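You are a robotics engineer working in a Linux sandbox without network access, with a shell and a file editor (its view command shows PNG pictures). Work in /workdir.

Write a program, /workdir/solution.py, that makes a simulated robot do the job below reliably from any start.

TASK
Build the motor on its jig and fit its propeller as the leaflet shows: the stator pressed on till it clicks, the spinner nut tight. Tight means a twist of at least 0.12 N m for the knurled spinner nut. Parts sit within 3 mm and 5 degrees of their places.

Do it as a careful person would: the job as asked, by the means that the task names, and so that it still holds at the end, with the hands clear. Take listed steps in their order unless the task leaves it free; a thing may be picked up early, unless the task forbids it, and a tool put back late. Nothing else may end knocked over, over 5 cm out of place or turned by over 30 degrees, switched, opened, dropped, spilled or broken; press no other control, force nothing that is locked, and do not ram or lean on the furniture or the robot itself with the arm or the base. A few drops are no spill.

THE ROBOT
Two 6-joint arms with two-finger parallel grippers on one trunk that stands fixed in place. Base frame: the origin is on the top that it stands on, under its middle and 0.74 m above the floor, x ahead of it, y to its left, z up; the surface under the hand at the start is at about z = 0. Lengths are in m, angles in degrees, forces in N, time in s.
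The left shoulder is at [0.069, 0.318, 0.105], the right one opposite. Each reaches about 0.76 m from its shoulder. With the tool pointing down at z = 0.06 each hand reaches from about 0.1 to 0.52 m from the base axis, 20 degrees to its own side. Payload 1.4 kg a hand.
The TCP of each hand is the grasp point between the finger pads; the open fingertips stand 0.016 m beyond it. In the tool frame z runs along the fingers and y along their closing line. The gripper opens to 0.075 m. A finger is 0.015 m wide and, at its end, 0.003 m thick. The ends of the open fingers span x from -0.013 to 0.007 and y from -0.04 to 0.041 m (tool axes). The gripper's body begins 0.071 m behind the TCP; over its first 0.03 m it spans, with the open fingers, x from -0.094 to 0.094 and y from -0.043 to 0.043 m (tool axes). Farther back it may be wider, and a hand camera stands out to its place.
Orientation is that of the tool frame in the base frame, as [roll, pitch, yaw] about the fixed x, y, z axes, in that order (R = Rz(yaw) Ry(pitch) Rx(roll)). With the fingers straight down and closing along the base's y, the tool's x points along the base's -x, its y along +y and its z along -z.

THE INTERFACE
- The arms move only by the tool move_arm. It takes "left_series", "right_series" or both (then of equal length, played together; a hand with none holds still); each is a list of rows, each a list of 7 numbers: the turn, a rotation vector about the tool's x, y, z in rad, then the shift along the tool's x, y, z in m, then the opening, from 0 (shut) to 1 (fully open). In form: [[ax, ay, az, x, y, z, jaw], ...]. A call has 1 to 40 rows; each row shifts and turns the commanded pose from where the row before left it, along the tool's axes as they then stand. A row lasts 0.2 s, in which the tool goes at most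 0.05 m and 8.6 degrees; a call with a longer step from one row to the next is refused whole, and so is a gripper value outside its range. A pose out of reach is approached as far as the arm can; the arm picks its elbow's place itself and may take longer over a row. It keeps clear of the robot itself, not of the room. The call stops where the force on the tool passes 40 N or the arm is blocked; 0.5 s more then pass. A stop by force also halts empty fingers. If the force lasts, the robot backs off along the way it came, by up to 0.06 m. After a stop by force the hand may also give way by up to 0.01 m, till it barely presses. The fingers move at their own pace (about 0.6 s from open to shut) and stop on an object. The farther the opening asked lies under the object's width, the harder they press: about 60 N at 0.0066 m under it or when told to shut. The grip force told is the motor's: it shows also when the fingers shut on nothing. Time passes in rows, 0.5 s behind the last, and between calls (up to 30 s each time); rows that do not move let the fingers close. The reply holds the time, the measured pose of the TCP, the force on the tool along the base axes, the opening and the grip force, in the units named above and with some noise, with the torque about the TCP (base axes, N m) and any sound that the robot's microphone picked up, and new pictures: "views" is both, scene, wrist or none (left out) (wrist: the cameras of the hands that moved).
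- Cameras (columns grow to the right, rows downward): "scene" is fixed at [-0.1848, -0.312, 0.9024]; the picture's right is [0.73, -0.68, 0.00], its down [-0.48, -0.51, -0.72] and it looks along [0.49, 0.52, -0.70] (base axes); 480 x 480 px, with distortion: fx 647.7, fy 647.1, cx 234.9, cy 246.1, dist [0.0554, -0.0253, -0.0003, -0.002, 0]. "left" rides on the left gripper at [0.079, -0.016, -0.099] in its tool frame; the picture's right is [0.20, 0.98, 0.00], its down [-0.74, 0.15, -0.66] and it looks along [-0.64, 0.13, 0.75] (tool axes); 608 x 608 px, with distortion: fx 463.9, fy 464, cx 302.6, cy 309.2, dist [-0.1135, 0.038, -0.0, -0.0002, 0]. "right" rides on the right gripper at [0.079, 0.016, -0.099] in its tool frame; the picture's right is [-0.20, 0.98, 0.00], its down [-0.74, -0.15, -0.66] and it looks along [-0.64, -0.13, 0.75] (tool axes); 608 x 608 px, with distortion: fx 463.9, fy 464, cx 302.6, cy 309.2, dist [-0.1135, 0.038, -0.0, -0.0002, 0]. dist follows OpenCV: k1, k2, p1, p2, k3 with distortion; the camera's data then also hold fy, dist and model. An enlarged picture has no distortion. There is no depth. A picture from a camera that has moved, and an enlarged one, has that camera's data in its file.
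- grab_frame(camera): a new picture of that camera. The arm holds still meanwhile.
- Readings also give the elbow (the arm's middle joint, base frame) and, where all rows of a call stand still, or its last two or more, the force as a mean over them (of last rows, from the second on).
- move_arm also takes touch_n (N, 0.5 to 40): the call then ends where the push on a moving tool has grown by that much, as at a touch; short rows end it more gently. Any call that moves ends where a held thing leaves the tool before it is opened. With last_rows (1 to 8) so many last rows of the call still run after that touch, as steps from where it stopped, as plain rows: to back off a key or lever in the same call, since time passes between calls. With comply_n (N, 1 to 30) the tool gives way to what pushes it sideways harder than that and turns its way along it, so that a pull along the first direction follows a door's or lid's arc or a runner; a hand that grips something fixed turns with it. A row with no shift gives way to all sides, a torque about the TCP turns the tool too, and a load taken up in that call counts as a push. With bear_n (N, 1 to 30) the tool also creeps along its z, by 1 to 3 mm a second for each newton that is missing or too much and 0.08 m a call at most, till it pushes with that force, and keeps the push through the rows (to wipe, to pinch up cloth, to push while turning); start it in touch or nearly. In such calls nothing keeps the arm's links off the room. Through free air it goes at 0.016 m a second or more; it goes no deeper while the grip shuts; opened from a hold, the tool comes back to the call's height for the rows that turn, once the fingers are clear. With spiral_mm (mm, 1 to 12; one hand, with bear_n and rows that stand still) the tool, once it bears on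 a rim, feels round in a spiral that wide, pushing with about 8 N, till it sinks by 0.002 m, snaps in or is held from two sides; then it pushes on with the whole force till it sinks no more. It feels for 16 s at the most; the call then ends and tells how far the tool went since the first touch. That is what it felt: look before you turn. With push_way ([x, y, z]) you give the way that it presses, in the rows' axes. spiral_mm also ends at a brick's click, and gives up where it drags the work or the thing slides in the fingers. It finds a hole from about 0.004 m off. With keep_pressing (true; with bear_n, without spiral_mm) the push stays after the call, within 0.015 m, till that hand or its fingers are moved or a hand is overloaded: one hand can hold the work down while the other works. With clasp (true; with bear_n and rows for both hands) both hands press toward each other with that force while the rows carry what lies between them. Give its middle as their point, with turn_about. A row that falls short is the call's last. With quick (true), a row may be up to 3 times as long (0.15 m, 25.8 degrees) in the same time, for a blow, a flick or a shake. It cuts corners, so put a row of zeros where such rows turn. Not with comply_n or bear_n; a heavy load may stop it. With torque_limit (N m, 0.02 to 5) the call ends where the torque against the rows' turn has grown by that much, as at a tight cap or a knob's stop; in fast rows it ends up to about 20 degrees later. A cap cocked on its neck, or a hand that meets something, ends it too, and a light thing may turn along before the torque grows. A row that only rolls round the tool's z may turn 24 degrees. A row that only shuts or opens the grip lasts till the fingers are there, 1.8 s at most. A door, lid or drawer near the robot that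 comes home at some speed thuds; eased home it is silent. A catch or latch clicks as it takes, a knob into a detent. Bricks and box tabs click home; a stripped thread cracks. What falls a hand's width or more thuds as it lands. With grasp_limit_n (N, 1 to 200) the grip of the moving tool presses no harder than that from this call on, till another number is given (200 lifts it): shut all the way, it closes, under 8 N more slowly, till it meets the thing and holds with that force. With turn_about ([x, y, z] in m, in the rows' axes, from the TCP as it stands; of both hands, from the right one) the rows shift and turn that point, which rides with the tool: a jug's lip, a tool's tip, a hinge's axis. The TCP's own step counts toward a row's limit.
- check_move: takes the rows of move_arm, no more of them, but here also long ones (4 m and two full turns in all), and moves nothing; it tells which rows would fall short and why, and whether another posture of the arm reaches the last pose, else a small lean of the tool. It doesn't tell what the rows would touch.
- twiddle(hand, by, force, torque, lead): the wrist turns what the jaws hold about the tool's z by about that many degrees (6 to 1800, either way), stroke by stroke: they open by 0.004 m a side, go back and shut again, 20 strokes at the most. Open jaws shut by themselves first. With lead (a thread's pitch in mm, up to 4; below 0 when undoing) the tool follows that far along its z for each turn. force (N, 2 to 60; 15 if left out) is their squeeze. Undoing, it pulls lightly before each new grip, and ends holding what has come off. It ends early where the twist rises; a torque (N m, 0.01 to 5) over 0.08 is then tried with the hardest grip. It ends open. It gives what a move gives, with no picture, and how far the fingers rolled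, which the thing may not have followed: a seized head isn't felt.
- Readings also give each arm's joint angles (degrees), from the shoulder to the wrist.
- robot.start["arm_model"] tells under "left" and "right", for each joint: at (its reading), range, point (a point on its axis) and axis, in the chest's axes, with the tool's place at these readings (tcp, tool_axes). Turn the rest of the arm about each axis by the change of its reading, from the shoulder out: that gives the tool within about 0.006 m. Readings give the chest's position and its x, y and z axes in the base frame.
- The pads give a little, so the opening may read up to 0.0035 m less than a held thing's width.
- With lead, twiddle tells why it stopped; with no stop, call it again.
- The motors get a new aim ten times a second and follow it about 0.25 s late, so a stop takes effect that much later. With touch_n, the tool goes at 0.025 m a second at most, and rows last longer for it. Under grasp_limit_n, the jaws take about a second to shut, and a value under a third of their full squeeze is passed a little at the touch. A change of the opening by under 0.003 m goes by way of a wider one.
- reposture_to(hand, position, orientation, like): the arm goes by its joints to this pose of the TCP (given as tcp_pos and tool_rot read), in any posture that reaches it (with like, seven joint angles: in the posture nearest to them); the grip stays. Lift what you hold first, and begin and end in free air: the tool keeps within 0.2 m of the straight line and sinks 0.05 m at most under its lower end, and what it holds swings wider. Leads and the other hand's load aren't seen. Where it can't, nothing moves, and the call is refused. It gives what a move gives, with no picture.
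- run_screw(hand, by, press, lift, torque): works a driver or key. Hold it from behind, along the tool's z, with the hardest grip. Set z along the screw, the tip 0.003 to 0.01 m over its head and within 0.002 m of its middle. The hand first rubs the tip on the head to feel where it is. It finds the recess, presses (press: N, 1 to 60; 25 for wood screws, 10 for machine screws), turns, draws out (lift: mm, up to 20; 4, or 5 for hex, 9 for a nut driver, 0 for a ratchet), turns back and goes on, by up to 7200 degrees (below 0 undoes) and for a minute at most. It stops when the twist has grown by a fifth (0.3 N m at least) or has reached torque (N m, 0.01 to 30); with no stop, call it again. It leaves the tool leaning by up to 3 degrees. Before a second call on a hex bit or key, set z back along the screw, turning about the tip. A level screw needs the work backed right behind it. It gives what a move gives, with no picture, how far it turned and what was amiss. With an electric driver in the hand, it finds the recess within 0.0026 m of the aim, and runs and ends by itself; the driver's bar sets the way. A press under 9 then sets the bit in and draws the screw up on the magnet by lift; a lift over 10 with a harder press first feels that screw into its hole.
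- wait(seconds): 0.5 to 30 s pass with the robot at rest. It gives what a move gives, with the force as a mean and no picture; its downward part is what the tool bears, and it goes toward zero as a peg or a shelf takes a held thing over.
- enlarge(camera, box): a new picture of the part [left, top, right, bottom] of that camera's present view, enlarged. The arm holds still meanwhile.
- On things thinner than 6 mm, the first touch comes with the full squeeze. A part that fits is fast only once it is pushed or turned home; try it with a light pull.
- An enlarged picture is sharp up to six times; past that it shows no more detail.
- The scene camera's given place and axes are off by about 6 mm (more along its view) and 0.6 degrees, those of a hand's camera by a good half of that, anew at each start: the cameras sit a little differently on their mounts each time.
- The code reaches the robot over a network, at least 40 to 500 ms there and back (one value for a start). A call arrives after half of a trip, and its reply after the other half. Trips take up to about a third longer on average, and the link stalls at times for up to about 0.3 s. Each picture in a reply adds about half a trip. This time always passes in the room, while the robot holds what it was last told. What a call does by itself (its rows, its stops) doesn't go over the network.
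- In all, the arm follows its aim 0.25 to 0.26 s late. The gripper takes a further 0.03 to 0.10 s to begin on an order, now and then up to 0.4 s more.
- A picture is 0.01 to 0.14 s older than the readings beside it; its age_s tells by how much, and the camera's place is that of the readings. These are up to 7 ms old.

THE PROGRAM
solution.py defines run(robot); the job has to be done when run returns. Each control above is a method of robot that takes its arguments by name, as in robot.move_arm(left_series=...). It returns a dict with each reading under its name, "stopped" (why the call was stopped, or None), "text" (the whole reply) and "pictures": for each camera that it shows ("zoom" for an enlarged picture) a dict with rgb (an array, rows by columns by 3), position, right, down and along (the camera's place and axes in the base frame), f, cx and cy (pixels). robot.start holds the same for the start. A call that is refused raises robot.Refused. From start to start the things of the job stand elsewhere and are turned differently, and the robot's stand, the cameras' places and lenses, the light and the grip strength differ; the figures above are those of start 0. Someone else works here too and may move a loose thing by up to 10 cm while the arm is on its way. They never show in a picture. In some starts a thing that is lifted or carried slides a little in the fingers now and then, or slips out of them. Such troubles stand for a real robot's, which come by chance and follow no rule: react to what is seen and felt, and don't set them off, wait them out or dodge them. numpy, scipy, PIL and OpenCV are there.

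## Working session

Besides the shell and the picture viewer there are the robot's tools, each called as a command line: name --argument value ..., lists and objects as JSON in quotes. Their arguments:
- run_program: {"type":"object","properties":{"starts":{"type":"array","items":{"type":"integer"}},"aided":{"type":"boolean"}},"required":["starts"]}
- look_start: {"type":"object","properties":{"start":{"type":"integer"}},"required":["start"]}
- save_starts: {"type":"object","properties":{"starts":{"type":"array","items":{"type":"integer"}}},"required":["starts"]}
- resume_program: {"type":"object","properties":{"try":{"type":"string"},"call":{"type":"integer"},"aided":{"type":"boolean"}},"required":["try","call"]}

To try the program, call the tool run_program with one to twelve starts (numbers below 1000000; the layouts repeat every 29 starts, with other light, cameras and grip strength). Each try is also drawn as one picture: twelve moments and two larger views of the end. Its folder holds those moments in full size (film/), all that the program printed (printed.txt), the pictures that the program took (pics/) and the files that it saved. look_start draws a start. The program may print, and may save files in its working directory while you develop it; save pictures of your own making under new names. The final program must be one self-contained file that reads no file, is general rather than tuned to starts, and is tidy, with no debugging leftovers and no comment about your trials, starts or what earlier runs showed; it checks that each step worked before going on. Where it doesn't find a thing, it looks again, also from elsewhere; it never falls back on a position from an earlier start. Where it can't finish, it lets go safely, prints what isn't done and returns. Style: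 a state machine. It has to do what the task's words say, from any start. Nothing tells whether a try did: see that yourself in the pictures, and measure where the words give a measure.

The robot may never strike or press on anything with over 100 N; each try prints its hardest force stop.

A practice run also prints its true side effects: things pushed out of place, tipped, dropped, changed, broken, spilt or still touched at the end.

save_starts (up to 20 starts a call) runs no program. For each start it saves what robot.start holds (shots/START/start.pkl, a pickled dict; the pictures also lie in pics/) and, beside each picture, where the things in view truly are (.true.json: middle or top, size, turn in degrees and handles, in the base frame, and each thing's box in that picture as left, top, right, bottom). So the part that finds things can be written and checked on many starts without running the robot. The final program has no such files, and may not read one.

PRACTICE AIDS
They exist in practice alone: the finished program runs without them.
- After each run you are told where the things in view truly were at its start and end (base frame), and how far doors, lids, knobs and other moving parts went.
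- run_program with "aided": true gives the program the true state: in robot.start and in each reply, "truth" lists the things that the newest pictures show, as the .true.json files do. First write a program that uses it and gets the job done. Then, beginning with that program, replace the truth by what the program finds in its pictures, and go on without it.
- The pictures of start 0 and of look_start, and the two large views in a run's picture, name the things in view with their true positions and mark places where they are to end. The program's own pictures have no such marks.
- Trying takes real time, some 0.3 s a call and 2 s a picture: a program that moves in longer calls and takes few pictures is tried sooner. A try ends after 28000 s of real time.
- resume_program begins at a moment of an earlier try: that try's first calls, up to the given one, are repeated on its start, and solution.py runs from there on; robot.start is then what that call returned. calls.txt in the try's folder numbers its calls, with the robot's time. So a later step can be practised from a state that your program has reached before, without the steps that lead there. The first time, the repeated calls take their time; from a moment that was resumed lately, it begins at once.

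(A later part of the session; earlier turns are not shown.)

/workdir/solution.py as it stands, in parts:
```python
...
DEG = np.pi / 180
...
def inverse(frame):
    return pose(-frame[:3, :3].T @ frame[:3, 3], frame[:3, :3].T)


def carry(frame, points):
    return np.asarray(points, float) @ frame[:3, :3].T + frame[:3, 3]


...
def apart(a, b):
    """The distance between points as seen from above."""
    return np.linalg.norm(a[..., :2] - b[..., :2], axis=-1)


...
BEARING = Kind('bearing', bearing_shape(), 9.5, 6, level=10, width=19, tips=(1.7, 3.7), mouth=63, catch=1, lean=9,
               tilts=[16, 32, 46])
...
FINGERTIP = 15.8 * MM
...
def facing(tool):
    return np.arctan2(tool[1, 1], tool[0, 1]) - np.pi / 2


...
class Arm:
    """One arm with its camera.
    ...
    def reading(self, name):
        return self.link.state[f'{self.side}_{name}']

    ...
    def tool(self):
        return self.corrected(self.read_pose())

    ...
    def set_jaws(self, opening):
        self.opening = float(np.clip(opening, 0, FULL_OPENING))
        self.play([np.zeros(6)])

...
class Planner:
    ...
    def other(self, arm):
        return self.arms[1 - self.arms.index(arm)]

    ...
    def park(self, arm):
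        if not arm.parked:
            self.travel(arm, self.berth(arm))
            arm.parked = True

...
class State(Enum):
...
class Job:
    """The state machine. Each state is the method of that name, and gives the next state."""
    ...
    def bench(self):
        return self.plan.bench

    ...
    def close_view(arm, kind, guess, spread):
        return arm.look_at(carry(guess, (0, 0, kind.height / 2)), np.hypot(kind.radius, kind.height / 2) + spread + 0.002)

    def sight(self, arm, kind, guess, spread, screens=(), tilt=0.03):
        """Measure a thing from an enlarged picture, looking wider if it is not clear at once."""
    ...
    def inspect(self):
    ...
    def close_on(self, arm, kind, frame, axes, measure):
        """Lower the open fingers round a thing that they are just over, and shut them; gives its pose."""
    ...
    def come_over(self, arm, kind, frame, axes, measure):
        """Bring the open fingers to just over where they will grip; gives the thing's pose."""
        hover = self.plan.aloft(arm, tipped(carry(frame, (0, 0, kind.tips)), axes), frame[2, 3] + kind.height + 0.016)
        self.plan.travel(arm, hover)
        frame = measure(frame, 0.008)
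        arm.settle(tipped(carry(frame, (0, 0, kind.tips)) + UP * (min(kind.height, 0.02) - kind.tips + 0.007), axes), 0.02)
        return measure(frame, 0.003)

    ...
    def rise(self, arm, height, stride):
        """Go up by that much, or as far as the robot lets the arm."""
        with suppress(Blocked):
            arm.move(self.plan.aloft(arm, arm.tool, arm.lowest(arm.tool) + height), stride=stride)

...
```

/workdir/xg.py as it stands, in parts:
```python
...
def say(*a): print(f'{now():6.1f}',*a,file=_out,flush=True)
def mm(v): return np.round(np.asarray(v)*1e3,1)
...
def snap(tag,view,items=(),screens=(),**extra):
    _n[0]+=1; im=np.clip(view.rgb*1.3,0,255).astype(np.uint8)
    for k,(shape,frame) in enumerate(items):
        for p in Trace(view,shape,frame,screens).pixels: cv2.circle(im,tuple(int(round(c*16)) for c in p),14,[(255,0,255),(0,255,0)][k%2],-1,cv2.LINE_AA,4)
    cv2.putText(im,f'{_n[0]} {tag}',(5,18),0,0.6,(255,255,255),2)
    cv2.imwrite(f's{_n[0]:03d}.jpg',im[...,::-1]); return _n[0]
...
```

```bash
cd /workdir && sed -n 1,15p src/f_plan.py; sed -n 185,295p src/f_plan.py; ls runs/048_start158; wc -l runs/048_start158/calls.txt; cat xg.py | head -80
```

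```text
# ---------------------------------------------------------------- choosing poses and routes

CRUISE = 0.075
REACH_MARGIN = 3

# Ways to look at a point: the hand's turn, its lean outward and sideways, the point's place
# across the picture, and its distance as a share of the one asked for.
VIEWS = np.array(list(product(np.arange(-100, 101, 20) * DEG, np.arange(-30, 70, 5) * DEG, np.arange(-30, 31, 15) * DEG,
                              (-0.25, 0.0, 0.25), (0.8, 1.0, 1.3))))

# Holding the bell: how far the fingers point down, their tips' height, and how far short of the axis they end.
BRACE_DIP, BRACE_HEIGHT, BRACE_SHORT = 28 * DEG, 0.055, 0.007

                    cost += 9 * np.any(hidden, axis=0).mean()
                best = min(best, (cost, tool), key=lambda option: option[0])
        return best

    # -- places to take hold and to let go

    def fitting(self, arm, kind, hold, obstacles, margin=REACH_MARGIN):
        """The cost and the yaw of the best pose from which a part held like that can be fitted."""
        azimuth, options = arm.azimuth(self.jig[:3, 3]), [(np.inf, 0.0)]
        point = carry(self.jig, (0, 0, kind.mouth + 0.014))
        yaws = azimuth + np.arange(-100, 101, 10) * DEG
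        if kind is FOOT:
            square = azimuth + wrap(heading(self.jig) - heading(holding(hold, point, azimuth) @ hold), np.pi / 2)
            yaws = square + np.array([-1, 0, 1]) * np.pi / 2
        for yaw in yaws:
            tool = holding(hold, point, yaw)
            slack = arm.slack(tool)
            if slack > margin:
                turn, strain = abs(yaw - azimuth - (50 * DEG if kind is NUT else 0)), 1 / slack + max(1.5 - slack / 4, 0)
                covered = [max(1 - gap_to_blades(tool @ hold, seen.place) / 0.09, 0) for seen in self.bench.sightings
                           if kind is PROPELLER and seen.kind in (WASHER, NUT)]
                options.append((3 * self.crowding(arm, tool, obstacles) + 0.15 * turn + strain + sum(covered), yaw))
        return min(options)

    def grasp_way(self, kind, frame):
        """The direction, if any, across which the fingers have to close on a part."""
        if kind is PROPELLER:
            return heading(frame) + np.pi / 2
        if tilt_of(frame) > 20 * DEG:
            return np.arctan2(frame[1, 2], frame[0, 2])
        return self.bench.strip_way(frame[:3, 3]) if kind in RINGS else None

    def grasp(self, arm, kind, frame, to_fit):
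        """The cost and the tool's axes of the best grasp; to_fit asks that it also serves at the jig.

        The hand's lean is counted from the part's own axis if the part leans.
        """
        point, along = carry(frame, (0, 0, kind.tips)), self.grasp_way(kind, frame)
        azimuth, obstacles = arm.azimuth(point), self.obstacles(arm, spare=point)
        slope = turn_between(UP, frame[:3, 2]) if tilt_of(frame) > LEANING else np.eye(3)
        yaws = azimuth + np.arange(-110, 111, 10) * DEG
        if along is not None:
            yaws = along + np.add.outer((0, np.pi), np.array([-15, -8, 0, 8, 15]) * DEG).ravel()
        tried = [yaw for other, place, yaw in self.grasps_tried if other is arm and apart(place, point) < 0.015]
        best = (np.inf, None)
        most = 90 if tilt_of(frame) > LYING else 36
        for lean in sorted(np.arange(-most, most + 1, 3) * DEG, key=abs):
            base = 2 * abs(lean) + (self.fitness(arm, kind, lean) if to_fit else 0.0)
            for yaw in yaws:
                tool = tipped(point, slope @ fingers_down(yaw, lean))
                cost = base + (0.1 * abs(wrap(yaw - azimuth)) if along is None else abs(wrap(yaw - along, np.pi)))
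                cost += 3 * abs(tool[2, 1]) + sum(0.7 + 1.5 * np.exp(-(wrap(yaw - old) / (25 * DEG)) ** 2) for old in tried)
                slack = min(arm.slack(tool), arm.slack(shifted(tool, UP * 0.022))) if cost < best[0] else 0
                if slack > REACH_MARGIN:
                    cost += self.squeeze(arm, kind, tool, obstacles) + self.scraping(arm, tool) + 1 / slack
                    best = min(best, (cost, tool[:3, :3]), key=lambda option: option[0])
        return best

    def squeeze(self, arm, kind, tool, obstacles):
        """The cost of the room that the hand lacks there: shut on the part, open round it, or open over it."""
        before, crowding = arm.opening, []
        for spare, rise in ((0.0, 0.0), (0.02, 0.0), (0.02, 0.04)):
            arm.opening = min(kind.width + spare, FULL_OPENING)
            crowding.append(self.crowding(arm, shifted(tool, UP * rise), obstacles))
        tips = arm.hand(tool)[0]
        arm.opening = before
        return 5 * max(crowding) + 0.5 * (1 - self.bench.bare[cell_of(tips)].mean())

    def scraping(self, arm, tool):
        """The cost of a leaning hand's palm or camera coming near the bench, the more so where that is not bare."""
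        _, fingers, *body = arm.hand(tool)[:5]
        body = np.vstack(body)
        room = min(fingers[:, 2].min() / 0.014, (body[:, 2] / np.where(self.bench.bare[cell_of(body)], 0.02, 0.03)).min())
        return 5 * max(1 - room, 0) ** 2 if room > 0 else np.inf

    def fitness(self, arm, kind, lean):
        """The cost of fitting a part that was grasped with that lean."""
        if abs(lean) > kind.lean + 1e-6:
            return np.inf
        hold = inverse(tipped(UP * kind.tips, fingers_down(0, lean)))
        cost, _ = self.fitting(arm, BELL if kind is FOOT else kind, hold, [])
        return cost + 1 - np.ptp(self.stroke(arm, lean, [])) / np.pi if kind is NUT else cost

    def resting_place(self, arm, builder):
        """A pose that stands the held part on bare mat where the builder can take it well.

        A part that is held very askew may be left tilted by so little that it tips upright.
        """
        room, obstacles, best = self.bench.room(), self.obstacles(arm), (np.inf, None)
        places = CELLS[::4, ::4].reshape(-1, 3)
        places = places[(np.abs(apart(places, builder.base) - 0.3) < 0.1) & (np.abs(apart(places, arm.base) - 0.33) < 0.16)]
        costs = 30 * np.maximum(arm.held.radius + 0.05 - room[cell_of(places)], 0) + 2 * np.abs(apart(places, builder.base) - 0.3)
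        costs += 0.7 * apart(places, arm.tool[:3, 3]) + 30 * np.maximum(0.08 - self.blade_gap(places), 0)
        tilts = np.arange(0, max(skew_of(arm.hold) - 22 * DEG, DEG), 6 * DEG)
        for index, turn, tilt in product(np.argsort(costs)[:120], np.arange(-100, 101, 20) * DEG, tilts):
            place, cost = places[index], costs[index] + 0.1 * abs(turn) + 2 * tilt + 3 * (tilt > 40 * DEG)
            if cost < best[0]:
                tool = holding(arm.hold, place, arm.azimuth(place) + turn)
                tool = swung(tool, place, unit(np.cross(UP, tool[:3, 2])) * tilt)
                tips, *_, part = arm.hand(tool)
                tool = shifted(tool, -UP * np.vstack([tips, part])[:, 2].min())
                if min(arm.slack(tool), arm.slack(shifted(tool, UP * 0.025))) > REACH_MARGIN:
                    cost += np.maximum(0.02 - room[cell_of(carry(tool @ arm.hold, arm.held.skin))], 0).max() / 0.01
                    cost += 5 * max(self.crowding(arm, shifted(tool, UP * rise), obstacles) for rise in (0, 0.035, 0.07))
                    cost += self.scraping(arm, tool)
                    best = min(best, (cost, tool), key=lambda option: option[0])
        return cheapest([best], 'room to set the part down')

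    def sweep(self, arm, hub):
        """Poses along which the shut fingers push a blade round."""
        walls, options = self.walls(arm), []
calls.txt
film
film.png
pics
printed.txt
solution.py
411 runs/048_start158/calls.txt


# ================================================================ development wrappers
import pickle, time, os, traceback
np.set_printoptions(precision=2, suppress=True, linewidth=200)
_out=open('out.txt','w'); _n=[0]; J=[None]
def now(): return J[0].link.state['t'] if J[0] else 0
def say(*a): print(f'{now():6.1f}',*a,file=_out,flush=True)
def mm(v): return np.round(np.asarray(v)*1e3,1)
def ax(F): return np.round(F[:2,2]/DEG,1)
def snap(tag,view,items=(),screens=(),**extra):
    _n[0]+=1; im=np.clip(view.rgb*1.3,0,255).astype(np.uint8)
    for k,(shape,frame) in enumerate(items):
        for p in Trace(view,shape,frame,screens).pixels: cv2.circle(im,tuple(int(round(c*16)) for c in p),14,[(255,0,255),(0,255,0)][k%2],-1,cv2.LINE_AA,4)
    cv2.putText(im,f'{_n[0]} {tag}',(5,18),0,0.6,(255,255,255),2)
    cv2.imwrite(f's{_n[0]:03d}.jpg',im[...,::-1]); return _n[0]
def wrap_method(cls,name,after=None,before=None):
    f=getattr(cls,name)
    def g(self,*a,**k):
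        if before: before(self,*a,**k)
        r=f(self,*a,**k)
        if after: after(self,r,*a,**k)
        return r
    setattr(cls,name,g)
for s_ in State:
    if s_ is not State.DONE: wrap_method(Job,s_.name.lower(),before=lambda self,s_=s_:say('==',s_.name,self.step[0].name))
wrap_method(Job,'setback',before=lambda self,state,t:say('!! TROUBLE',state.name,t,'' if isinstance(t,Trouble) else traceback.format_exc()))
def _match(self,r,view,kind,guess,spread,screens,tilt=0,may_lean=0):
    n=snap(f'{kind.name} {r[1]:.2f}',view,[(kind.shape,r[0])],screens)
    say(f'   #{n}',kind.name,mm(r[0][:3,3]),'tilt',ax(r[0]),'yaw',round(heading(r[0])/DEG,1),'sup',round(r[1],2),'moved',mm(r[0][:3,3]-guess[:3,3]))
    if r[1]<kind.clear+.1 or kind is NUT and tilt_of(r[0])>.3: pickle.dump(dict(rgb=view.rgb,focal=view.focal,centre=view.centre,dist=view.dist,frame=view.frame,guess=guess,found=r[0],kind=kind.name,tools=[(a.tool,a.reading('grip_width')) for a in self.arms],jig=self.plan.jig,motor=[(k.name,f) for k,f in self.plan.motor]),open(f's{n:03d}.pkl','wb'))
wrap_method(Job,'match',_match)
def _cmp(self,r,*a):
    arm=self.builder; D=r[1]; say('REL',arm.held.name,mm(D[:3,3]),ax(D),'yaw',round(wrap(heading(D),np.pi/2)/DEG,1),'hold',mm(arm.hold[:3,3]),ax(arm.hold),'lag',mm(arm.tool[:3,3]-arm.aim[:3,3]),'F',arm.reading('contact_force'))
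wrap_method(Job,'compare',_cmp)
_last=[None]
wrap_method(Arm,'look',lambda self,r:_last.__setitem__(0,r))
def _about(self,r,arm,kinds):
    v=_last[0]; n=snap('about',v,[(s.kind.outline,s.frame) for s in self.bench.sightings],arm.screens())
    say(f'   #{n} about',arm.side,np.round(arm.reading('joint angles')),'leaflet',bool(self.bench.leaflet),' '.join(f"{s.kind.name.split()[-1][:4]}{np.round(s.place[:2]*1e3).astype(int)}{s.merit:.2f}/{tilt_of(s.frame)/DEG:.0f}" for s in self.bench.sightings if s.merit>.35))
wrap_method(Job,'look_about',_about)
_loc=locate; _sup=[0]
def locate(*a,**k):
    r=_loc(*a,**k); _sup[0]=r[1]; return r
def _blades(self,r,arm,guess,screens=()):
    say('   blades',mm(r[:3,3]),ax(r),round(heading(r)/DEG,1),'sup',round(_sup[0],2))
wrap_method(Job,'sight_blades',_blades)
wrap_method(Job,'choose_grasp',lambda self,r,kind,frame,arms:say('   grasp by',self.carrier.side,'direct',self.direct,'roll',round(wrap(facing(self.axes)-self.carrier.azimuth(frame[:3,3]))/DEG),'lean',round(-np.arcsin(self.axes[2,0])/DEG),'skew',round(skew_of(inverse(pose(rotation=self.axes))@frame)/DEG),'slope',round(np.arcsin(self.axes[2,1])/DEG),'strip',self.bench.strip_way(frame[:3,3]) if kind in RINGS else ''))
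wrap_method(Job,'close_on',lambda self,r,arm,kind,*a:say('   closed',mm((inverse(arm.tool)@r)[:3,3]),'w',mm(arm.reading('grip_width')),arm.reading('finger_force')))
wrap_method(Job,'turn_nut',lambda self,r,*a,**k:say('   nut turned',round(r[0]/DEG,1),r[1],'total',round(self.turned/DEG)))
wrap_method(Planner,'viewpoint',lambda self,r,arm,*a:r[0]>4 and say('   viewpoint cost',arm.side,round(r[0],1)))
def _wedge(self,*a):
    h=self.helper; tips=carry(inverse(self.plan.jig),carry(h.tool,(0,0,FINGERTIP)))
    say('   wedge tips',mm(tips),'r',mm(np.hypot(*tips[:2])),'dip',round(-np.arcsin(h.tool[2,2])/DEG,1),'roll',round(np.arcsin(h.tool[2,1])/DEG,1),'low',mm(h.lowest(h.tool)),'w',mm(h.reading('grip_width')),'F',h.reading('contact_force'),'T',h.reading('wrist_torque'),'stroke',np.round(np.array(self.stroke or 0)/DEG))
wrap_method(Job,'tighten',_wedge,_wedge)
def _pressed(self,r,*a):
    _wedge(self); v=self.helper.look(); snap('wedge',v)
    v=View(self.link.call('grab_frame',camera='scene')['pictures']['scene']); c=np.clip(v.project(carry(self.plan.jig,(0,0,.05))),45,435)
    snap('scene',View(self.link.call('enlarge',camera='scene',box=[int(e) for e in (*(c-45),*(c+45))])['pictures']['zoom']))
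wrap_method(Job,'brace',_pressed)
wrap_method(Arm,'follow',lambda self,r,*a,**k:J[0].way_out is not None and self is J[0].helper and _wedge(J[0]))
wrap_method(Job,'comes_off',lambda self,r:say('   comes off',r))
wrap_method(Job,'gauge',lambda self,r:say('   offsets',*[np.r_[a.offsets[0]/DEG,a.offsets[1:3]/MM,a.offsets[3:]/DEG] for a in self.arms],mm(self.plan.jig[:3,3]),ax(self.plan.jig)))
def _route(self,r,arm,goal):
    ends=[arm.tool,*r,goal]; P=[p for a,b in zip(ends,ends[1:]) for p in arm.way(a,b,.03)]; O=self.obstacles(arm)
    say('   route',arm.side,len(r),'stops to',mm(goal[:3,3]),'crowd',round(max(self.crowding(arm,p,O) for p in P),2),'slack',round(min(arm.slack(p) for p in P),1))
wrap_method(Planner,'route',_route)
def _call(self,r,control,**k):
    if control=='move_arm':
        t=' | '.join(l for l in r['text'].split('\n') if not l.startswith(('left_','right_','chest','t:')) and 'joints allow' not in l)[:400]
        side='left' if 'left_series' in k else 'right'; F=np.array(r[side+'_contact_force'])
        if t.strip() or r['stopped'] or len(k)>1 or np.linalg.norm(F)>16: say('   reply',side,t,'F',F,'T',r[side+'_wrist_torque'],'roll',r[side+'_joint angles'][-1])
wrap_method(Link,'call',_call)
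def run(robot):
    J[0]=job=Job(robot)
    try: job.run()
    except Exception: say(traceback.format_exc()); print(traceback.format_exc())
    import resource; say('END cpu',round(time.process_time()),'rss',resource.getrusage(resource.RUSAGE_SELF).ru_maxrss//1024)
PROBE=0
def truth(self):
```

```bash
cd /workdir && sed -n 80,140p xg.py; cut -c1-210 runs/048_start158/calls.txt | sed -n 225,330p
```

```text
def truth(self):
    T={t['name'].split()[-1]:t for t in [t for c in ('scene',self.builder.side) for t in self.link.call('grab_frame',camera=c).get('truth',[])]}
    g=lambda k:(T[k].get('yaw'),T[k].get('centre')[2]) if k in T else None
    return f"nut {g('nut')} bell {g('bell')} washer {g('washer')} prop {g('propeller')}"
_plain=Job.tighten
def _tighten(self):
    r=_plain(self); say('   TRUTH',truth(self))
    if r is not State.ALIGN or getattr(self,'probed',0): return r
    self.probed=1; arm=self.builder; lean,first,last=self.stroke
    for ul in (0.07,0.1,0.13,0.16,0.2):
        fr=self.plan.jig@dict(self.plan.motor)[NUT]; axes=fingers_down(first-12*DEG,lean)
        arm.move(tipped(carry(fr,(0,0,NUT.tips+.003)),axes)); fr=self.close_on(arm,NUT,fr,axes,self.sight_nut); b=facing(arm.tool)
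        s2=self.twist_nut(fr[:3,3]-arm.tool[:3,1]*(inverse(arm.tool)@fr)[1,3],-12*DEG,pace=.7*DEG,torque_limit=ul)
        a=wrap(facing(arm.tool)-b); arm.set_jaws(0.036)
        say('   PROBE UNDO',ul,s2,round(a/DEG,1),truth(self))
        if not s2: break
    self.strokes=[]; self.tight=False
    return State.TIGHTEN
if PROBE: Job.tighten=_tighten
MOST_SETBACKS=7

_follow=Arm.follow
def _watch(self,*legs,**k):
    job=J[0]; plan=job.plan if job else None
    if plan and PROPELLER in dict(plan.motor) and NUT not in dict(plan.motor):
        hull=Hull(carry(plan.jig@dict(plan.motor)[PROPELLER],PROPELLER.skin)/MM); poses=[self.aim]
        for goal,stride in legs: poses+=self.way(poses[-1],goal,max(stride,.015))
        g=[(hull.gap(np.vstack(self.hand(p)+self.limbs(p)[2])).min(),k_) for k_,p in enumerate(poses) if apart(p[:3,3],plan.jig[:3,3])>.03]
        if g and min(g)[0]<.011: say('   NEARBLADE',self.side,mm(min(g)[0]),'at',mm(poses[min(g)[1]][:3,3]))
    return _follow(self,*legs,**k)
Arm.follow=_watch
_close=Job.close_on
def _close2(self,arm,kind,frame,axes,measure):
    last=[frame]
    def m(*a,**k):
        last[0]=measure(*a,**k); last.append(arm.tool); return last[0]
    try: return _close(self,arm,kind,frame,axes,m)
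    except Trouble:
        say('   MISSED w',mm(arm.reading('grip_width')),'part in tool before',mm((inverse(last[-1])@last[0])[:3,3]),'after',mm((inverse(arm.tool)@last[0])[:3,3]))
        snap('missed',Job.close_view(arm,kind,last[0],0.01)); raise
Job.close_on=_close2
225 470.2 s move_arm
226 471.4 s move_arm
227 475.1 s move_arm
228 475.6 s enlarge
229 476.5 s enlarge
230 481.2 s move_arm
231 481.7 s enlarge
232 482.5 s enlarge
233 484.2 s move_arm
234 486.0 s move_arm
235 487.4 s move_arm
236 490.7 s move_arm
237 491.8 s move_arm
238 492.3 s enlarge
239 493.4 s enlarge
240 499.2 s move_arm
241 500.4 s move_arm
242 500.8 s grab_frame
243 502.7 s enlarge
244 508.2 s move_arm
245 509.9 s move_arm
246 511.2 s move_arm
247 511.7 s enlarge
248 513.3 s move_arm
249 514.5 s move_arm
250 515.0 s enlarge
251 516.5 s move_arm
252 517.8 s move_arm
253 519.1 s move_arm
254 520.3 s move_arm
255 521.7 s move_arm
256 522.1 s enlarge
257 523.7 s move_arm
258 525.2 s move_arm
259 526.9 s move_arm
260 527.5 s enlarge
261 531.9 s move_arm
262 533.1 s move_arm
263 534.4 s move_arm
264 534.9 s enlarge
265 535.7 s enlarge
266 537.4 s move_arm
267 538.7 s move_arm
268 542.1 s move_arm
269 542.5 s enlarge
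270 543.3 s enlarge
271 548.6 s move_arm
272 549.1 s enlarge
273 549.8 s enlarge
274 551.6 s move_arm
275 553.1 s move_arm
276 554.5 s move_arm
277 555.8 s move_arm
278 557.0 s move_arm
279 557.4 s enlarge
280 558.4 s enlarge
281 561.8 s move_arm
282 563.1 s move_arm
283 563.6 s grab_frame
284 567.5 s move_arm
285 568.7 s move_arm
286 569.2 s grab_frame
287 573.4 s move_arm
288 574.6 s move_arm
289 577.2 s move_arm
290 578.4 s move_arm
291 578.9 s grab_frame
292 583.2 s move_arm
293 584.4 s move_arm
294 587.5 s move_arm
295 588.6 s move_arm
296 589.1 s grab_frame
297 590.9 s enlarge
298 597.8 s move_arm
299 599.2 s move_arm
300 600.4 s move_arm
301 600.9 s enlarge
302 603.2 s enlarge
303 606.3 s move_arm
304 607.7 s move_arm
305 609.3 s move_arm
306 616.0 s move_arm
307 617.1 s move_arm
308 618.3 s move_arm
309 618.9 s grab_frame
310 619.9 s enlarge
311 623.4 s move_arm
312 624.7 s move_arm
313 626.3 s move_arm
314 630.9 s move_arm
315 632.1 s move_arm
316 632.6 s grab_frame
317 634.3 s enlarge
318 636.7 s enlarge
319 640.4 s move_arm
320 641.7 s move_arm
321 642.2 s grab_frame
322 645.8 s move_arm
323 647.1 s move_arm
324 647.5 s grab_frame
325 653.4 s move_arm
326 654.6 s move_arm
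327 655.0 s grab_frame
328 661.0 s move_arm
329 662.3 s move_arm
330 662.8 s grab_frame
```

```bash
cd /workdir && grep -n "BEARING\b" src/*.py | head -30; grep -n "class Kind" -A75 src/c_shapes.py; for r in runs/0{20,23}_start13 runs/032_start42 runs/033_start71 runs/043_start100; do echo $r; cat $r/printed.txt | head -8; done; echo; grep -l "did not close" runs/04*/printed.txt | xargs grep -H "did not close"
```

```text
src/c_shapes.py:226:BEARING = Kind('bearing', bearing_shape(), 9.5, 6, level=10, width=19, tips=(1.7, 3.7), mouth=63, catch=1, lean=9,
src/c_shapes.py:240:PARTS = (FOOT, BEARING, SPACER, STATOR, BELL, PROPELLER, WASHER, NUT)
src/c_shapes.py:241:RINGS = (BEARING, SPACER, WASHER)
src/c_shapes.py:244:STEPS = ((FOOT, 0.035), (BEARING, 0.043), (SPACER, 0.049), (BEARING, 0.057), (STATOR, 0.046),
src/g_job.py:421:        spare = 0.007 if arm.held in (BEARING, SPACER) else 0.016
src/g_job.py:475:        if kind not in (BEARING, SPACER, NUT):
src/g_job.py:484:        lowest = kind.catch + 0.2 * MM if kind in (BEARING, SPACER) else kind.tips - kind.leeway - 0.004
src/g_job.py:491:        force = 0.012 if kind is BELL else 0.005 if kind in (BEARING, SPACER, NUT) else 0.007
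src/g_job.py:640:            if kind not in (BEARING, SPACER) or frame[2, 3] - axis[2, 3] > kind.mouth - kind.height + 0.002:
192:class Kind:
193-    """A kind of part. It is described in millimetres and degrees.
194-
195-    level: about where its underside lies before it is used.
196-    width, tips: what the fingers span, and the range of heights over its underside at which they may end.
197-    mouth, catch: the height of its underside as it meets the motor, and how much lower it is surely on its way.
198-    lean: how far the hand may lean while fitting it.
199-    tilts: about how far it may itself lean when it lies against something or has fallen over.
200-    clear, blur: the share of its edges that a picture must show, and how far its height may still be misjudged.
201-    shape, outline, cover: how it looks from close by and from afar, and what it hides.
202-    """
203-
204-    def __init__(self, name, shape, radius, height, level=0, width=0, tips=(0, 0), mouth=0, catch=0, lean=0,
205-                 tilts=(), clear=0.5, blur=1.5, outline=None, cover=None):
206-        self.name, self.shape, self.outline, self.cover = name, shape, outline or shape, cover or shape
207-        self.radius, self.height, self.level = radius * MM, height * MM, level * MM
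208-        self.width, self.tips, self.leeway = width * MM, np.mean(tips) * MM, np.ptp(tips) / 2 * MM
209-        self.mouth, self.catch = mouth * MM, catch * MM
210-        self.lean, self.tilts, self.clear, self.blur = lean * DEG, np.array(tilts) * DEG, clear, blur * MM
211-        self.skin = np.vstack([ring(radius, 0, 6), ring(radius, height, 6)]) * MM
212-
213-    def askew(self, view, guess, spread, slack, screens):
214-        """Fits of the part as it may lean against something, or lie on its side on the bench."""
215-        for lean in self.tilts:
216-            if lean < LYING:
217-                yield locate_leaning(view, self.shape, guess, self.height / 2, lean, spread, slack, screens)
218-            elif guess[2, 3] < self.height and unit(view.eye - guess[:3, 3])[2] > 0.7:
219-                yield locate_lying(view, self.shape, guess, self.height / 2, lean, spread, screens)
220-
221-
222-JIG = Kind('jig', jig_shape(), 70, 43, clear=0.4)
223-SEAT = Kind('jig with the foot', seat_shape(), 56, 63, clear=0.3)
224-PROFILE = Kind('motor', profile_shape(), 44, 104, clear=0.4)
225-FOOT = Kind('motor foot', foot_shape(), 39.5, 28, width=25, tips=(12, 20), mouth=43, catch=3, lean=15, tilts=[12])
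226-BEARING = Kind('bearing', bearing_shape(), 9.5, 6, level=10, width=19, tips=(1.7, 3.7), mouth=63, catch=1, lean=9,
227-               tilts=[16, 32, 46])
228-SPACER = Kind('brass spacer', spacer_shape(), 9.5, 8, level=10, width=19, tips=(2.2, 5.6), mouth=63, catch=1.3, lean=9,
229-              tilts=[16, 32, 46])
230-STATOR = Kind('stator', stator_shape(), 23, 14, width=45, tips=(0, 7), mouth=62.5, catch=1.5, lean=12, tilts=[12])
231-BELL = Kind('rotor bell', bell_shape(), 27, 54.5, width=54, tips=(12, 22), mouth=63, catch=8, lean=15, tilts=[15],
232-            clear=0.42)
233-PROPELLER = Kind('propeller', hub_shape(), 11, 10, level=12, width=22, tips=(0, 7), mouth=91.5, catch=4.5, lean=18,
234-                 blur=4.0, outline=propeller_shape(), cover=blades_shape())
235-WASHER = Kind('red washer', washer_shape(), 11, 5, level=10, width=22, tips=(0, 2.8), mouth=91.5, catch=3, lean=12,
236-              tilts=[16, 32, 46])
237-NUT = Kind('spinner nut', nut_shape(), 11, 26, width=22, tips=(2.5, 9.5), mouth=91.5, lean=12, tilts=[90, 112],
238-           clear=0.62)
239-PROPELLER.skin = np.vstack([PROPELLER.skin, np.reshape(blade_edges(), (-1, 3)) * MM])
240-PARTS = (FOOT, BEARING, SPACER, STATOR, BELL, PROPELLER, WASHER, NUT)
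241-RINGS = (BEARING, SPACER, WASHER)
242-
243-# The leaflet's steps, each with the height of the part's underside when it is home.
244-STEPS = ((FOOT, 0.035), (BEARING, 0.043), (SPACER, 0.049), (BEARING, 0.057), (STATOR, 0.046),
245-         (BELL, 0.037), (PROPELLER, 0.072), (WASHER, 0.082), (NUT, 0.087))
runs/020_start13
runs/023_start13
GRASP: the fingers did not close on the bearing
GRASP: the fingers did not close on the bearing
The motor is built and its nut is tight.
runs/032_start42
GRASP: the motor foot is not to be seen where it should be
GRASP: the fingers did not close on the bearing
GRASP: the fingers did not close on the bearing
GRASP: the fingers did not close on the bearing
TIGHTEN: the nut does not come tight
TIGHTEN: the left arm was stopped: stopped in row 7 (right hand): the held thing left the tool; the commanded pose is now the measured one
TIGHTEN: the nut does not come tight
TIGHTEN: the nut does not come tight
runs/033_start71
The motor is built and its nut is tight.
runs/043_start100
GRASP: the fingers did not close on the bearing
TIGHTEN: the nut does not come tight
The motor is built and its nut is tight.

runs/041_start78/printed.txt:GRASP: the fingers did not close on the spinner nut
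runs/041_start78/printed.txt:GRASP: the fingers did not close on the spinner nut
runs/042_start88/printed.txt:GRASP: the fingers did not close on the bearing
runs/042_start91/printed.txt:GRASP: the fingers did not close on the bearing
runs/043_start100/printed.txt:GRASP: the fingers did not close on the bearing
runs/043_start97/printed.txt:GRASP: the fingers did not close on the bearing
runs/048_start158/printed.txt:GRASP: the fingers did not close on the bearing
runs/048_start158/printed.txt:GRASP: the fingers did not close on the bearing
```

```bash
cd /workdir && for r in runs/043_start100 runs/043_start97 runs/042_start88 runs/042_start91 runs/032_start42; do echo "== $r"; grep -n -B12 "did not close on the bearing" $r/out.txt | cut -c1-220 | grep -v "about\|route" | head -42; done
```

```text
== runs/043_start100
137- 252.9 == FIND bearing
138- 252.9 == INSPECT bearing
139- 252.9    grasp by left direct True roll 58 lean 3 skew 3 slope 0 strip 0.8139253838383458
142- 257.4    #71 bearing [511.7 209.7  14.6] tilt [-0.  -0.3] yaw 0.0 sup 0.97 moved [-1.6  0.   2.3]
143- 257.4    grasp by left direct True roll 58 lean 3 skew 3 slope 0 strip 0.8084732859625847
144- 257.4 == GRASP bearing
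146- 265.0    #72 bearing [511.4 209.7  13.6] tilt [-0.1 -0.4] yaw 0.0 sup 0.98 moved [-0.3 -0.  -1. ]
147- 267.0    #73 bearing [511.3 207.8  14.3] tilt [-0.2 -0.4] yaw -0.0 sup 0.98 moved [-0.  -1.9  0.7]
148- 270.6    #74 bearing [511.  208.   14.2] tilt [-0.1 -0.3] yaw -0.0 sup 0.98 moved [-0.4  0.1 -0.1]
149: 272.9 !! TROUBLE GRASP the fingers did not close on the bearing 
== runs/043_start97
195- 393.6    #86 bearing [366.2  60.7  16.5] tilt [-0.1 -0.1] yaw 0.0 sup 0.96 moved [-2.3 -2.5  2. ]
196- 393.6    grasp by right direct True roll 41 lean 9 skew 9 slope 0 strip 1.591280381198805
197- 393.6 == GRASP bearing
199- 400.1    #87 bearing [365.4  62.7  16.3] tilt [-0.2 -0.7] yaw -0.0 sup 0.97 moved [-0.8  2.  -0.2]
200- 402.0    #88 bearing [365.3  62.9  16.4] tilt [-0.2 -0.8] yaw 0.0 sup 0.98 moved [-0.1  0.1  0.1]
201- 408.8    #89 bearing [367.   60.9  16.6] tilt [-0.3 -0.7] yaw -0.0 sup 0.97 moved [ 1.7 -2.   0.2]
202- 411.9    #90 bearing [367.4  60.8  16.6] tilt [-0.3 -0.7] yaw 0.0 sup 0.98 moved [ 0.3 -0.1 -0. ]
203- 413.9    closed [-0.4  0.6 17.5] w 17.9 56.4
204- 422.6    #91 bearing [367.3  60.9  16.3] tilt [-0.2 -0.6] yaw 0.0 sup 0.97 moved [-0.7  0.1 -0.3]
205: 424.6 !! TROUBLE GRASP the fingers did not close on the bearing 
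== runs/042_start88
163- 347.8    #72 bearing [271.5 -89.2  61.1] tilt [  5.5 -48.3] yaw 2.4 sup 0.32 moved [-0.4  1.3  2.6]
164- 347.8    #73 bearing [271.9 -92.4  63.2] tilt [-0.4 13.3] yaw 2.2 sup 0.39 moved [ 0.1 -1.9 -0.3]
165- 347.8    grasp by right direct True roll 36 lean 13 skew 0 slope 0 strip 1.2696979235329922
166- 347.8 !! TROUBLE CHECK the bearing does not sit in its place 
167- 347.8 == RECOVER bearing
168- 353.0 == GRASP bearing
170- 355.4    #74 bearing [273.4 -90.7  43.5] tilt [3.9 0.4] yaw 0.8 sup 0.77 moved [ 1.1 -0.5 -1. ]
171- 358.0    #75 bearing [273.1 -90.8  43.3] tilt [-0.7  3.2] yaw 0.7 sup 0.85 moved [-0.2 -0.  -0.2]
172- 360.7    #76 bearing [271.4 -95.5  48.2] tilt [-0.2  3.1] yaw 0.7 sup 0.61 moved [-1.8 -4.7  4.9]
173- 368.4    #77 bearing [273.1 -90.5  43.2] tilt [-0.1  3.4] yaw 0.7 sup 0.71 moved [ 1.8  5.  -5. ]
174- 376.4    #78 bearing [271.1 -95.6  48. ] tilt [-0.5  3.5] yaw 0.7 sup 0.6 moved [-2.  -5.1  4.8]
175: 378.7 !! TROUBLE GRASP the fingers did not close on the bearing 
== runs/042_start91
193- 331.2 == INSPECT bearing
194- 331.2    grasp by right direct True roll 13 lean 40 skew 6 slope 0 strip 1.5462944085500554
197- 335.6    #94 bearing [374.  252.1  15.8] tilt [-10.5 -34.5] yaw -5.8 sup 0.95 moved [-2.3 -3.3  1.8]
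198- 335.6    grasp by right direct True roll 13 lean 42 skew 3 slope 0 strip 1.5460016373351684
199- 335.6 == GRASP bearing
201- 341.3    #95 bearing [376.9 250.   16. ] tilt [-10.5 -34.6] yaw -5.8 sup 0.95 moved [ 2.8 -2.1  0.2]
202- 343.0    #96 bearing [375.4 250.2  16.9] tilt [-10.2 -34.5] yaw -5.7 sup 0.94 moved [-1.5  0.2  1. ]
203- 357.1    #97 bearing [376.2 249.9  16.3] tilt [-10.1 -34.5] yaw -5.6 sup 0.95 moved [ 0.7 -0.3 -0.6]
204- 358.1    #98 bearing [375.1 249.8  16.8] tilt [-10.1 -34.4] yaw -5.6 sup 0.94 moved [-1.1 -0.1  0.5]
205: 360.0 !! TROUBLE GRASP the fingers did not close on the bearing 
== runs/032_start42
185- 307.8 == FIND bearing
186- 307.8 == INSPECT bearing
187- 307.8    grasp by left direct True roll -118 lean -9 strip -2.3582842558226975
190- 312.8    #87 bearing [583.9 286.6  16. ] tilt [-0.1 -0.5] yaw -0.0 sup 0.96 moved [-3.2 -0.2  2.7]
191- 312.8    grasp by left direct False roll 45 lean 21 strip -2.3898673007868365
192- 312.8 == GRASP bearing
194- 318.7    #88 bearing [585.1 284.   15.7] tilt [-0.3 -0.7] yaw -0.0 sup 0.96 moved [ 1.1 -2.6 -0.2]
195- 320.6    #89 bearing [584.7 282.9  15.4] tilt [-0.3 -0.8] yaw -0.0 sup 0.95 moved [-0.4 -1.1 -0.4]
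196- 339.0    #90 bearing [584.8 284.   15.6] tilt [-0.3 -0.7] yaw -0.0 sup 0.94 moved [0.1 1.1 0.3]
197: 341.1 !! TROUBLE GRASP the fingers did not close on the bearing 
--
206- 347.8 == FIND bearing
207- 347.8 == INSPECT bearing
208- 347.8    grasp by left direct False roll 0 lean 24 strip None
211- 355.7    #95 bearing [610.3 249.3   2.2] tilt [-0.4 -0.5] yaw 0.0 sup 0.93 moved [ 1.8 -1.3 -2.6]
212- 355.7    grasp by left direct False roll 0 lean 24 strip None
213- 355.7 == GRASP bearing
215- 361.9    #96 bearing [610.7 250.    2.3] tilt [-0.5 -0.6] yaw 0.0 sup 0.94 moved [0.4 0.7 0.1]
216- 363.9    #97 bearing [610.  250.3   2.8] tilt [-0.4 -0.5] yaw 0.0 sup 0.91 moved [-0.7  0.3  0.5]
217- 364.9    #98 bearing [609.8 249.9   2.6] tilt [-0.5 -0.5] yaw 0.0 sup 0.91 moved [-0.2 -0.4 -0.3]
218: 367.1 !! TROUBLE GRASP the fingers did not close on the bearing 
--
220- 370.3 == FIND bearing
221- 370.3 == INSPECT bearing
222- 370.3    grasp by left direct False roll -40 lean 27 strip None
225- 374.2    #100 bearing [616.5 250.4   3. ] tilt [-0.3 -0.6] yaw 0.0 sup 0.94 moved [ 2.5 -0.1 -2.3]
226- 374.2    grasp by left direct False roll -40 lean 30 strip None
227- 374.2 == GRASP bearing
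229- 379.9    #101 bearing [616.5 252.    1.6] tilt [-0.5 -0.5] yaw 0.0 sup 0.91 moved [-0.1  1.6 -1.3]
230- 381.8    #102 bearing [615.7 252.9   2.2] tilt [-0.4 -0.5] yaw 0.0 sup 0.88 moved [-0.7  0.8  0.5]
231- 385.1    #103 bearing [615.9 252.5   2.2] tilt [ 0.2 -1. ] yaw 0.0 sup 0.89 moved [ 0.2 -0.4  0. ]
232: 387.2 !! TROUBLE GRASP the fingers did not close on the bearing 
```

```bash
cd /workdir && ls runs/048_start158/pics | grep -v json | tr '\n' ' ' | head -c 3000; echo; cat runs/048_start158/calls.txt | head -5; ls runs/048_start158/pics/*.json | sed -n 100p | xargs cat | head -c 800
```

```text
000_left.png 000_right.png 000_scene.png 001_left.png 002_right.png 011_zoom.png 012_zoom.png 017_zoom.png 018_zoom.png 022_left.png 026_left.png 034_right.png 035_zoom.png 039_right.png 040_zoom.png 048_left.png 049_zoom.png 053_left.png 054_zoom.png 058_left.png 059_zoom.png 063_left.png 067_left.png 071_left.png 079_right.png 084_right.png 089_right.png 096_left.png 100_left.png 106_right.png 110_right.png 116_left.png 119_left.png 123_left.png 124_zoom.png 128_zoom.png 131_zoom.png 134_zoom.png 138_zoom.png 143_zoom.png 144_zoom.png 149_zoom.png 150_zoom.png 152_zoom.png 153_zoom.png 155_zoom.png 156_zoom.png 158_zoom.png 160_zoom.png 166_zoom.png 167_zoom.png 170_left.png 171_zoom.png 176_zoom.png 179_zoom.png 184_zoom.png 198_zoom.png 207_left.png 208_zoom.png 213_zoom.png 216_zoom.png 223_zoom.png 232_left.png 233_zoom.png 235_zoom.png 238_left.png 239_zoom.png 243_zoom.png 246_zoom.png 251_zoom.png 255_zoom.png 259_zoom.png 260_zoom.png 264_zoom.png 265_zoom.png 268_zoom.png 269_zoom.png 275_zoom.png 276_zoom.png 279_left.png 280_zoom.png 285_zoom.png 288_zoom.png 294_zoom.png 298_zoom.png 302_zoom.png 304_zoom.png 308_zoom.png 309_zoom.png 311_zoom.png 312_zoom.png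 318_zoom.png 319_zoom.png 323_left.png 326_left.png 331_right.png 336_left.png 337_zoom.png 342_zoom.png 343_zoom.png 350_left.png 351_zoom.png 358_left.png 359_zoom.png 360_zoom.png 363_left.png 366_left.png 369_left.png 372_left.png 376_left.png 379_left.png 380_zoom.png 381_zoom.png 384_left.png 387_left.png 391_left.png 394_left.png 397_left.png 400_left.png 406_right.png 411_left.png 414_left.png 417_left.png 418_zoom.png 419_zoom.png 423_left.png 426_left.png 429_left.png 432_left.png 435_left.png 436_zoom.png 437_zoom.png 441_left.png 444_left.png 447_left.png 450_left.png 453_left.png 
1 0.3 s grab_frame
2 1.0 s grab_frame
3 4.1 s move_arm
4 5.3 s move_arm
5 6.5 s move_arm
{"position": [0.5888, 0.3335, 0.1598], "right": [0.967, -0.2472, 0.0606], "down": [-0.2362, -0.7834, 0.5748], "along": [-0.0946, -0.5703, -0.816], "f": 1495.3, "cx": 344.0, "cy": 556.5, "age_s": 0.023}
```

```bash
cd /workdir && cat mk.sh && cat xg.py > xm.py && cat >> xm.py <<'EOF'

_jaws=Arm.set_jaws
LAST=[None]
def _jaws2(self,opening):
    if opening==0 and LAST[0] is not None:
        tip=lambda: mm(carry(inverse(LAST[0]),carry(self.tool,(0,0,FINGERTIP))))
        a=tip(); lag=mm(self.tool[:3,3]-self.aim[:3,3]); F=self.reading('contact_force'); _jaws(self,opening)
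        say('   SHUT tips before',a,'after',tip(),'lag',lag,'F',F,self.reading('contact_force'),'w',mm(self.reading('grip_width')),'slope',round(np.arcsin(self.tool[2,1])/DEG,1),'lean',round(-np.arcsin(self.tool[2,0])/DEG,1))
    else: _jaws(self,opening)
Arm.set_jaws=_jaws2
_ease=Arm.ease
def _ease2(self):
    a=self.tool[:3,3]; _ease(self); say('   EASE',mm(self.tool[:3,3]-a))
Arm.ease=_ease2
def _trial(self):
    seen=[s for s in self.bench.sightings if s.kind is BEARING and s.merit>.45]
    seen=sorted(seen,key=lambda s:apart(s.place,self.builder.base))[-2:]
    self.plan.motor=[]
    for s in seen[::-1]:
        self.seen=s; self.plan.grasps_tried=[]
        for n in range(3):
            try:
                if self.inspect() is not State.GRASP: break
                arm,kind=self.carrier,BEARING
                if n==1: self.plan.grasps_tried.append((arm,self.seen.place,facing(self.axes)))
                self.plan.park(self.plan.other(arm)); arm.opening=kind.width+.02
                def measure(*a,**k):
                    LAST[0]=self.sight(arm,kind,*a,**k); return LAST[0]
                frame=self.come_over(arm,kind,self.seen.frame,self.axes,measure)
                frame=self.close_on(arm,kind,frame,self.axes,measure)
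                snap('gripped',Job.close_view(arm,kind,frame,.01))
            except Trouble as t: say('!! T',t)
            LAST[0]=None
            arm=self.carrier; arm.set_jaws(.04); self.rise(arm,.03,.01)
    return State.DONE
Job.find=_trial
EOF
./mk.sh xm.py && python -c "import ast;ast.parse(open('solution.py').read())"
```

```text
#!/bin/bash
cd /workdir; cat src/[a-g]_*.py "$@" > solution.py; python3 -m py_compile solution.py; python3 -m pyflakes solution.py 2>/dev/null | head; wc -l solution.py
2680 solution.py
```

run_program --starts '[158,100,42,13]' --aided true

```text
start 158: the program ran to its end; ended at 480 s after 238 calls; force stops 0; side effects: none; picture: runs/049_start158/film.png
truly, at the start (base frame, m): motor foot middle [0.417, 0.4, 0.014], turned 135.0 degrees; ball bearing middle [0.588, 0.279, 0.017], turned -135.0 degrees; ball bearing middle [0.514, 0.206, 0.017], turned -135.0 degrees; brass spacer middle [0.551, 0.243, 0.018], turned -135.0 degrees; rotor bell middle [0.392, 0.171, 0.027], turned -44.0 degrees; black propeller middle [0.19, -0.147, 0.019], turned -135.0 degrees; red washer middle [0.477, 0.169, 0.017], turned -135.0 degrees; copper wound stator middle [0.323, 0.223, 0.007], turned 34.0 degrees; leaflet middle [0.432, -0.164, 0.133], turned -122.0 degrees
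truly, at the end (base frame, m): ball bearing middle [0.588, 0.279, 0.017], turned -134.0 degrees; ball bearing middle [0.514, 0.206, 0.017], turned -136.0 degrees; brass spacer middle [0.551, 0.243, 0.018], turned -135.0 degrees; rotor bell middle [0.392, 0.171, 0.027], turned -44.0 degrees; black propeller middle [0.19, -0.147, 0.019], turned -135.0 degrees; red washer middle [0.477, 0.169, 0.017], turned -135.0 degrees; copper wound stator middle [0.323, 0.223, 0.007], turned 34.0 degrees; sticky notes middle [0.239, -0.479, 0.005], turned -123.0 degrees; leaflet middle [0.432, -0.164, 0.133], turned -122.0 degrees; ear defenders middle [0.882, 0.221, 0.041], turned -115.0 degrees

start 100: the program ran to its end; ended at 266 s after 189 calls; force stops 0; side effects: none; picture: runs/049_start100/film.png
truly, at the start (base frame, m): motor foot middle [0.417, 0.4, 0.014], turned 135.0 degrees; ball bearing middle [0.588, 0.279, 0.017], turned -135.0 degrees; ball bearing middle [0.514, 0.206, 0.017], turned -135.0 degrees; brass spacer middle [0.551, 0.243, 0.018], turned -135.0 degrees; rotor bell middle [0.392, 0.171, 0.027], turned -44.0 degrees; black propeller middle [0.19, -0.147, 0.019], turned -135.0 degrees; red washer middle [0.477, 0.169, 0.017], turned -135.0 degrees; copper wound stator middle [0.323, 0.223, 0.007], turned 34.0 degrees; knurled spinner nut middle [0.1, 0.07, 0.013], turned 116.0 degrees; leaflet middle [0.432, -0.164, 0.133], turned -122.0 degrees; sticky notes middle [0.239, -0.479, 0.005], turned -123.0 degrees
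truly, at the end (base frame, m): motor foot middle [0.417, 0.4, 0.014], turned 135.0 degrees; ball bearing middle [0.587, 0.279, 0.017], turned -136.0 degrees; ball bearing middle [0.514, 0.206, 0.017], turned -145.0 degrees; brass spacer middle [0.551, 0.243, 0.018], turned -135.0 degrees; rotor bell middle [0.392, 0.171, 0.027], turned -44.0 degrees; black propeller middle [0.19, -0.147, 0.019], turned -135.0 degrees; red washer middle [0.477, 0.169, 0.017], turned -135.0 degrees; copper wound stator middle [0.323, 0.223, 0.007], turned 34.0 degrees; leaflet middle [0.432, -0.164, 0.133], turned -122.0 degrees; sticky notes middle [0.239, -0.479, 0.005], turned -123.0 degrees; ear defenders middle [0.882, 0.221, 0.041], turned -115.0 degrees

start 42: the program ran to its end; ended at 256 s after 182 calls; force stops 0; side effects: none; picture: runs/049_start42/film.png
truly, at the start (base frame, m): motor foot middle [0.417, 0.4, 0.014], turned 135.0 degrees; ball bearing middle [0.588, 0.279, 0.017], turned -135.0 degrees; ball bearing middle [0.514, 0.206, 0.017], turned -135.0 degrees; brass spacer middle [0.551, 0.243, 0.018], turned -135.0 degrees; rotor bell middle [0.392, 0.171, 0.027], turned -44.0 degrees; black propeller middle [0.19, -0.147, 0.019], turned -135.0 degrees; red washer middle [0.477, 0.169, 0.017], turned -135.0 degrees; copper wound stator middle [0.323, 0.223, 0.007], turned 34.0 degrees; knurled spinner nut middle [0.1, 0.07, 0.013], turned 116.0 degrees; leaflet middle [0.432, -0.164, 0.133], turned -122.0 degrees; sticky notes middle [0.239, -0.479, 0.005], turned -123.0 degrees
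truly, at the end (base frame, m): motor foot middle [0.417, 0.4, 0.014], turned 135.0 degrees; ball bearing middle [0.558, 0.294, 0.003], turned -76.0 degrees; ball bearing middle [0.514, 0.206, 0.017], turned -109.0 degrees; brass spacer middle [0.551, 0.243, 0.018], turned -135.0 degrees; rotor bell middle [0.392, 0.171, 0.027], turned -44.0 degrees; black propeller middle [0.19, -0.147, 0.019], turned -135.0 degrees; red washer middle [0.477, 0.169, 0.017], turned -135.0 degrees; copper wound stator middle [0.323, 0.223, 0.007], turned 34.0 degrees; knurled spinner nut middle [0.1, 0.07, 0.013], turned 116.0 degrees; sticky notes middle [0.239, -0.479, 0.005], turned -123.0 degrees; leaflet middle [0.432, -0.164, 0.133], turned -122.0 degrees; ear defenders middle [0.882, 0.221, 0.041], turned -115.0 degrees

start 13: the program ran to its end; ended at 376 s after 227 calls; force stops 0; side effects: none; picture: runs/049_start13/film.png
truly, at the start (base frame, m): motor foot middle [0.417, 0.4, 0.014], turned 135.0 degrees; ball bearing middle [0.588, 0.279, 0.017], turned -135.0 degrees; ball bearing middle [0.514, 0.206, 0.017], turned -135.0 degrees; brass spacer middle [0.551, 0.243, 0.018], turned -135.0 degrees; rotor bell middle [0.392, 0.171, 0.027], turned -44.0 degrees; black propeller middle [0.19, -0.147, 0.019], turned -135.0 degrees; red washer middle [0.477, 0.169, 0.017], turned -135.0 degrees; copper wound stator middle [0.323, 0.223, 0.007], turned 34.0 degrees; knurled spinner nut middle [0.1, 0.07, 0.013], turned 116.0 degrees; leaflet middle [0.432, -0.164, 0.133], turned -122.0 degrees; sticky notes middle [0.239, -0.479, 0.005], turned -123.0 degrees
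truly, at the end (base frame, m): motor foot middle [0.417, 0.4, 0.014], turned 135.0 degrees; ball bearing middle [0.588, 0.279, 0.017], turned -136.0 degrees; ball bearing middle [0.513, 0.206, 0.017], turned -150.0 degrees; brass spacer middle [0.551, 0.243, 0.018], turned -135.0 degrees; rotor bell middle [0.392, 0.171, 0.027], turned -44.0 degrees; black propeller middle [0.19, -0.147, 0.019], turned -135.0 degrees; red washer middle [0.477, 0.169, 0.017], turned -135.0 degrees; copper wound stator middle [0.323, 0.223, 0.007], turned 34.0 degrees; sticky notes middle [0.239, -0.479, 0.005], turned -123.0 degrees; leaflet middle [0.432, -0.164, 0.133], turned -122.0 degrees; ear defenders middle [0.882, 0.221, 0.041], turned -115.0 degrees
```

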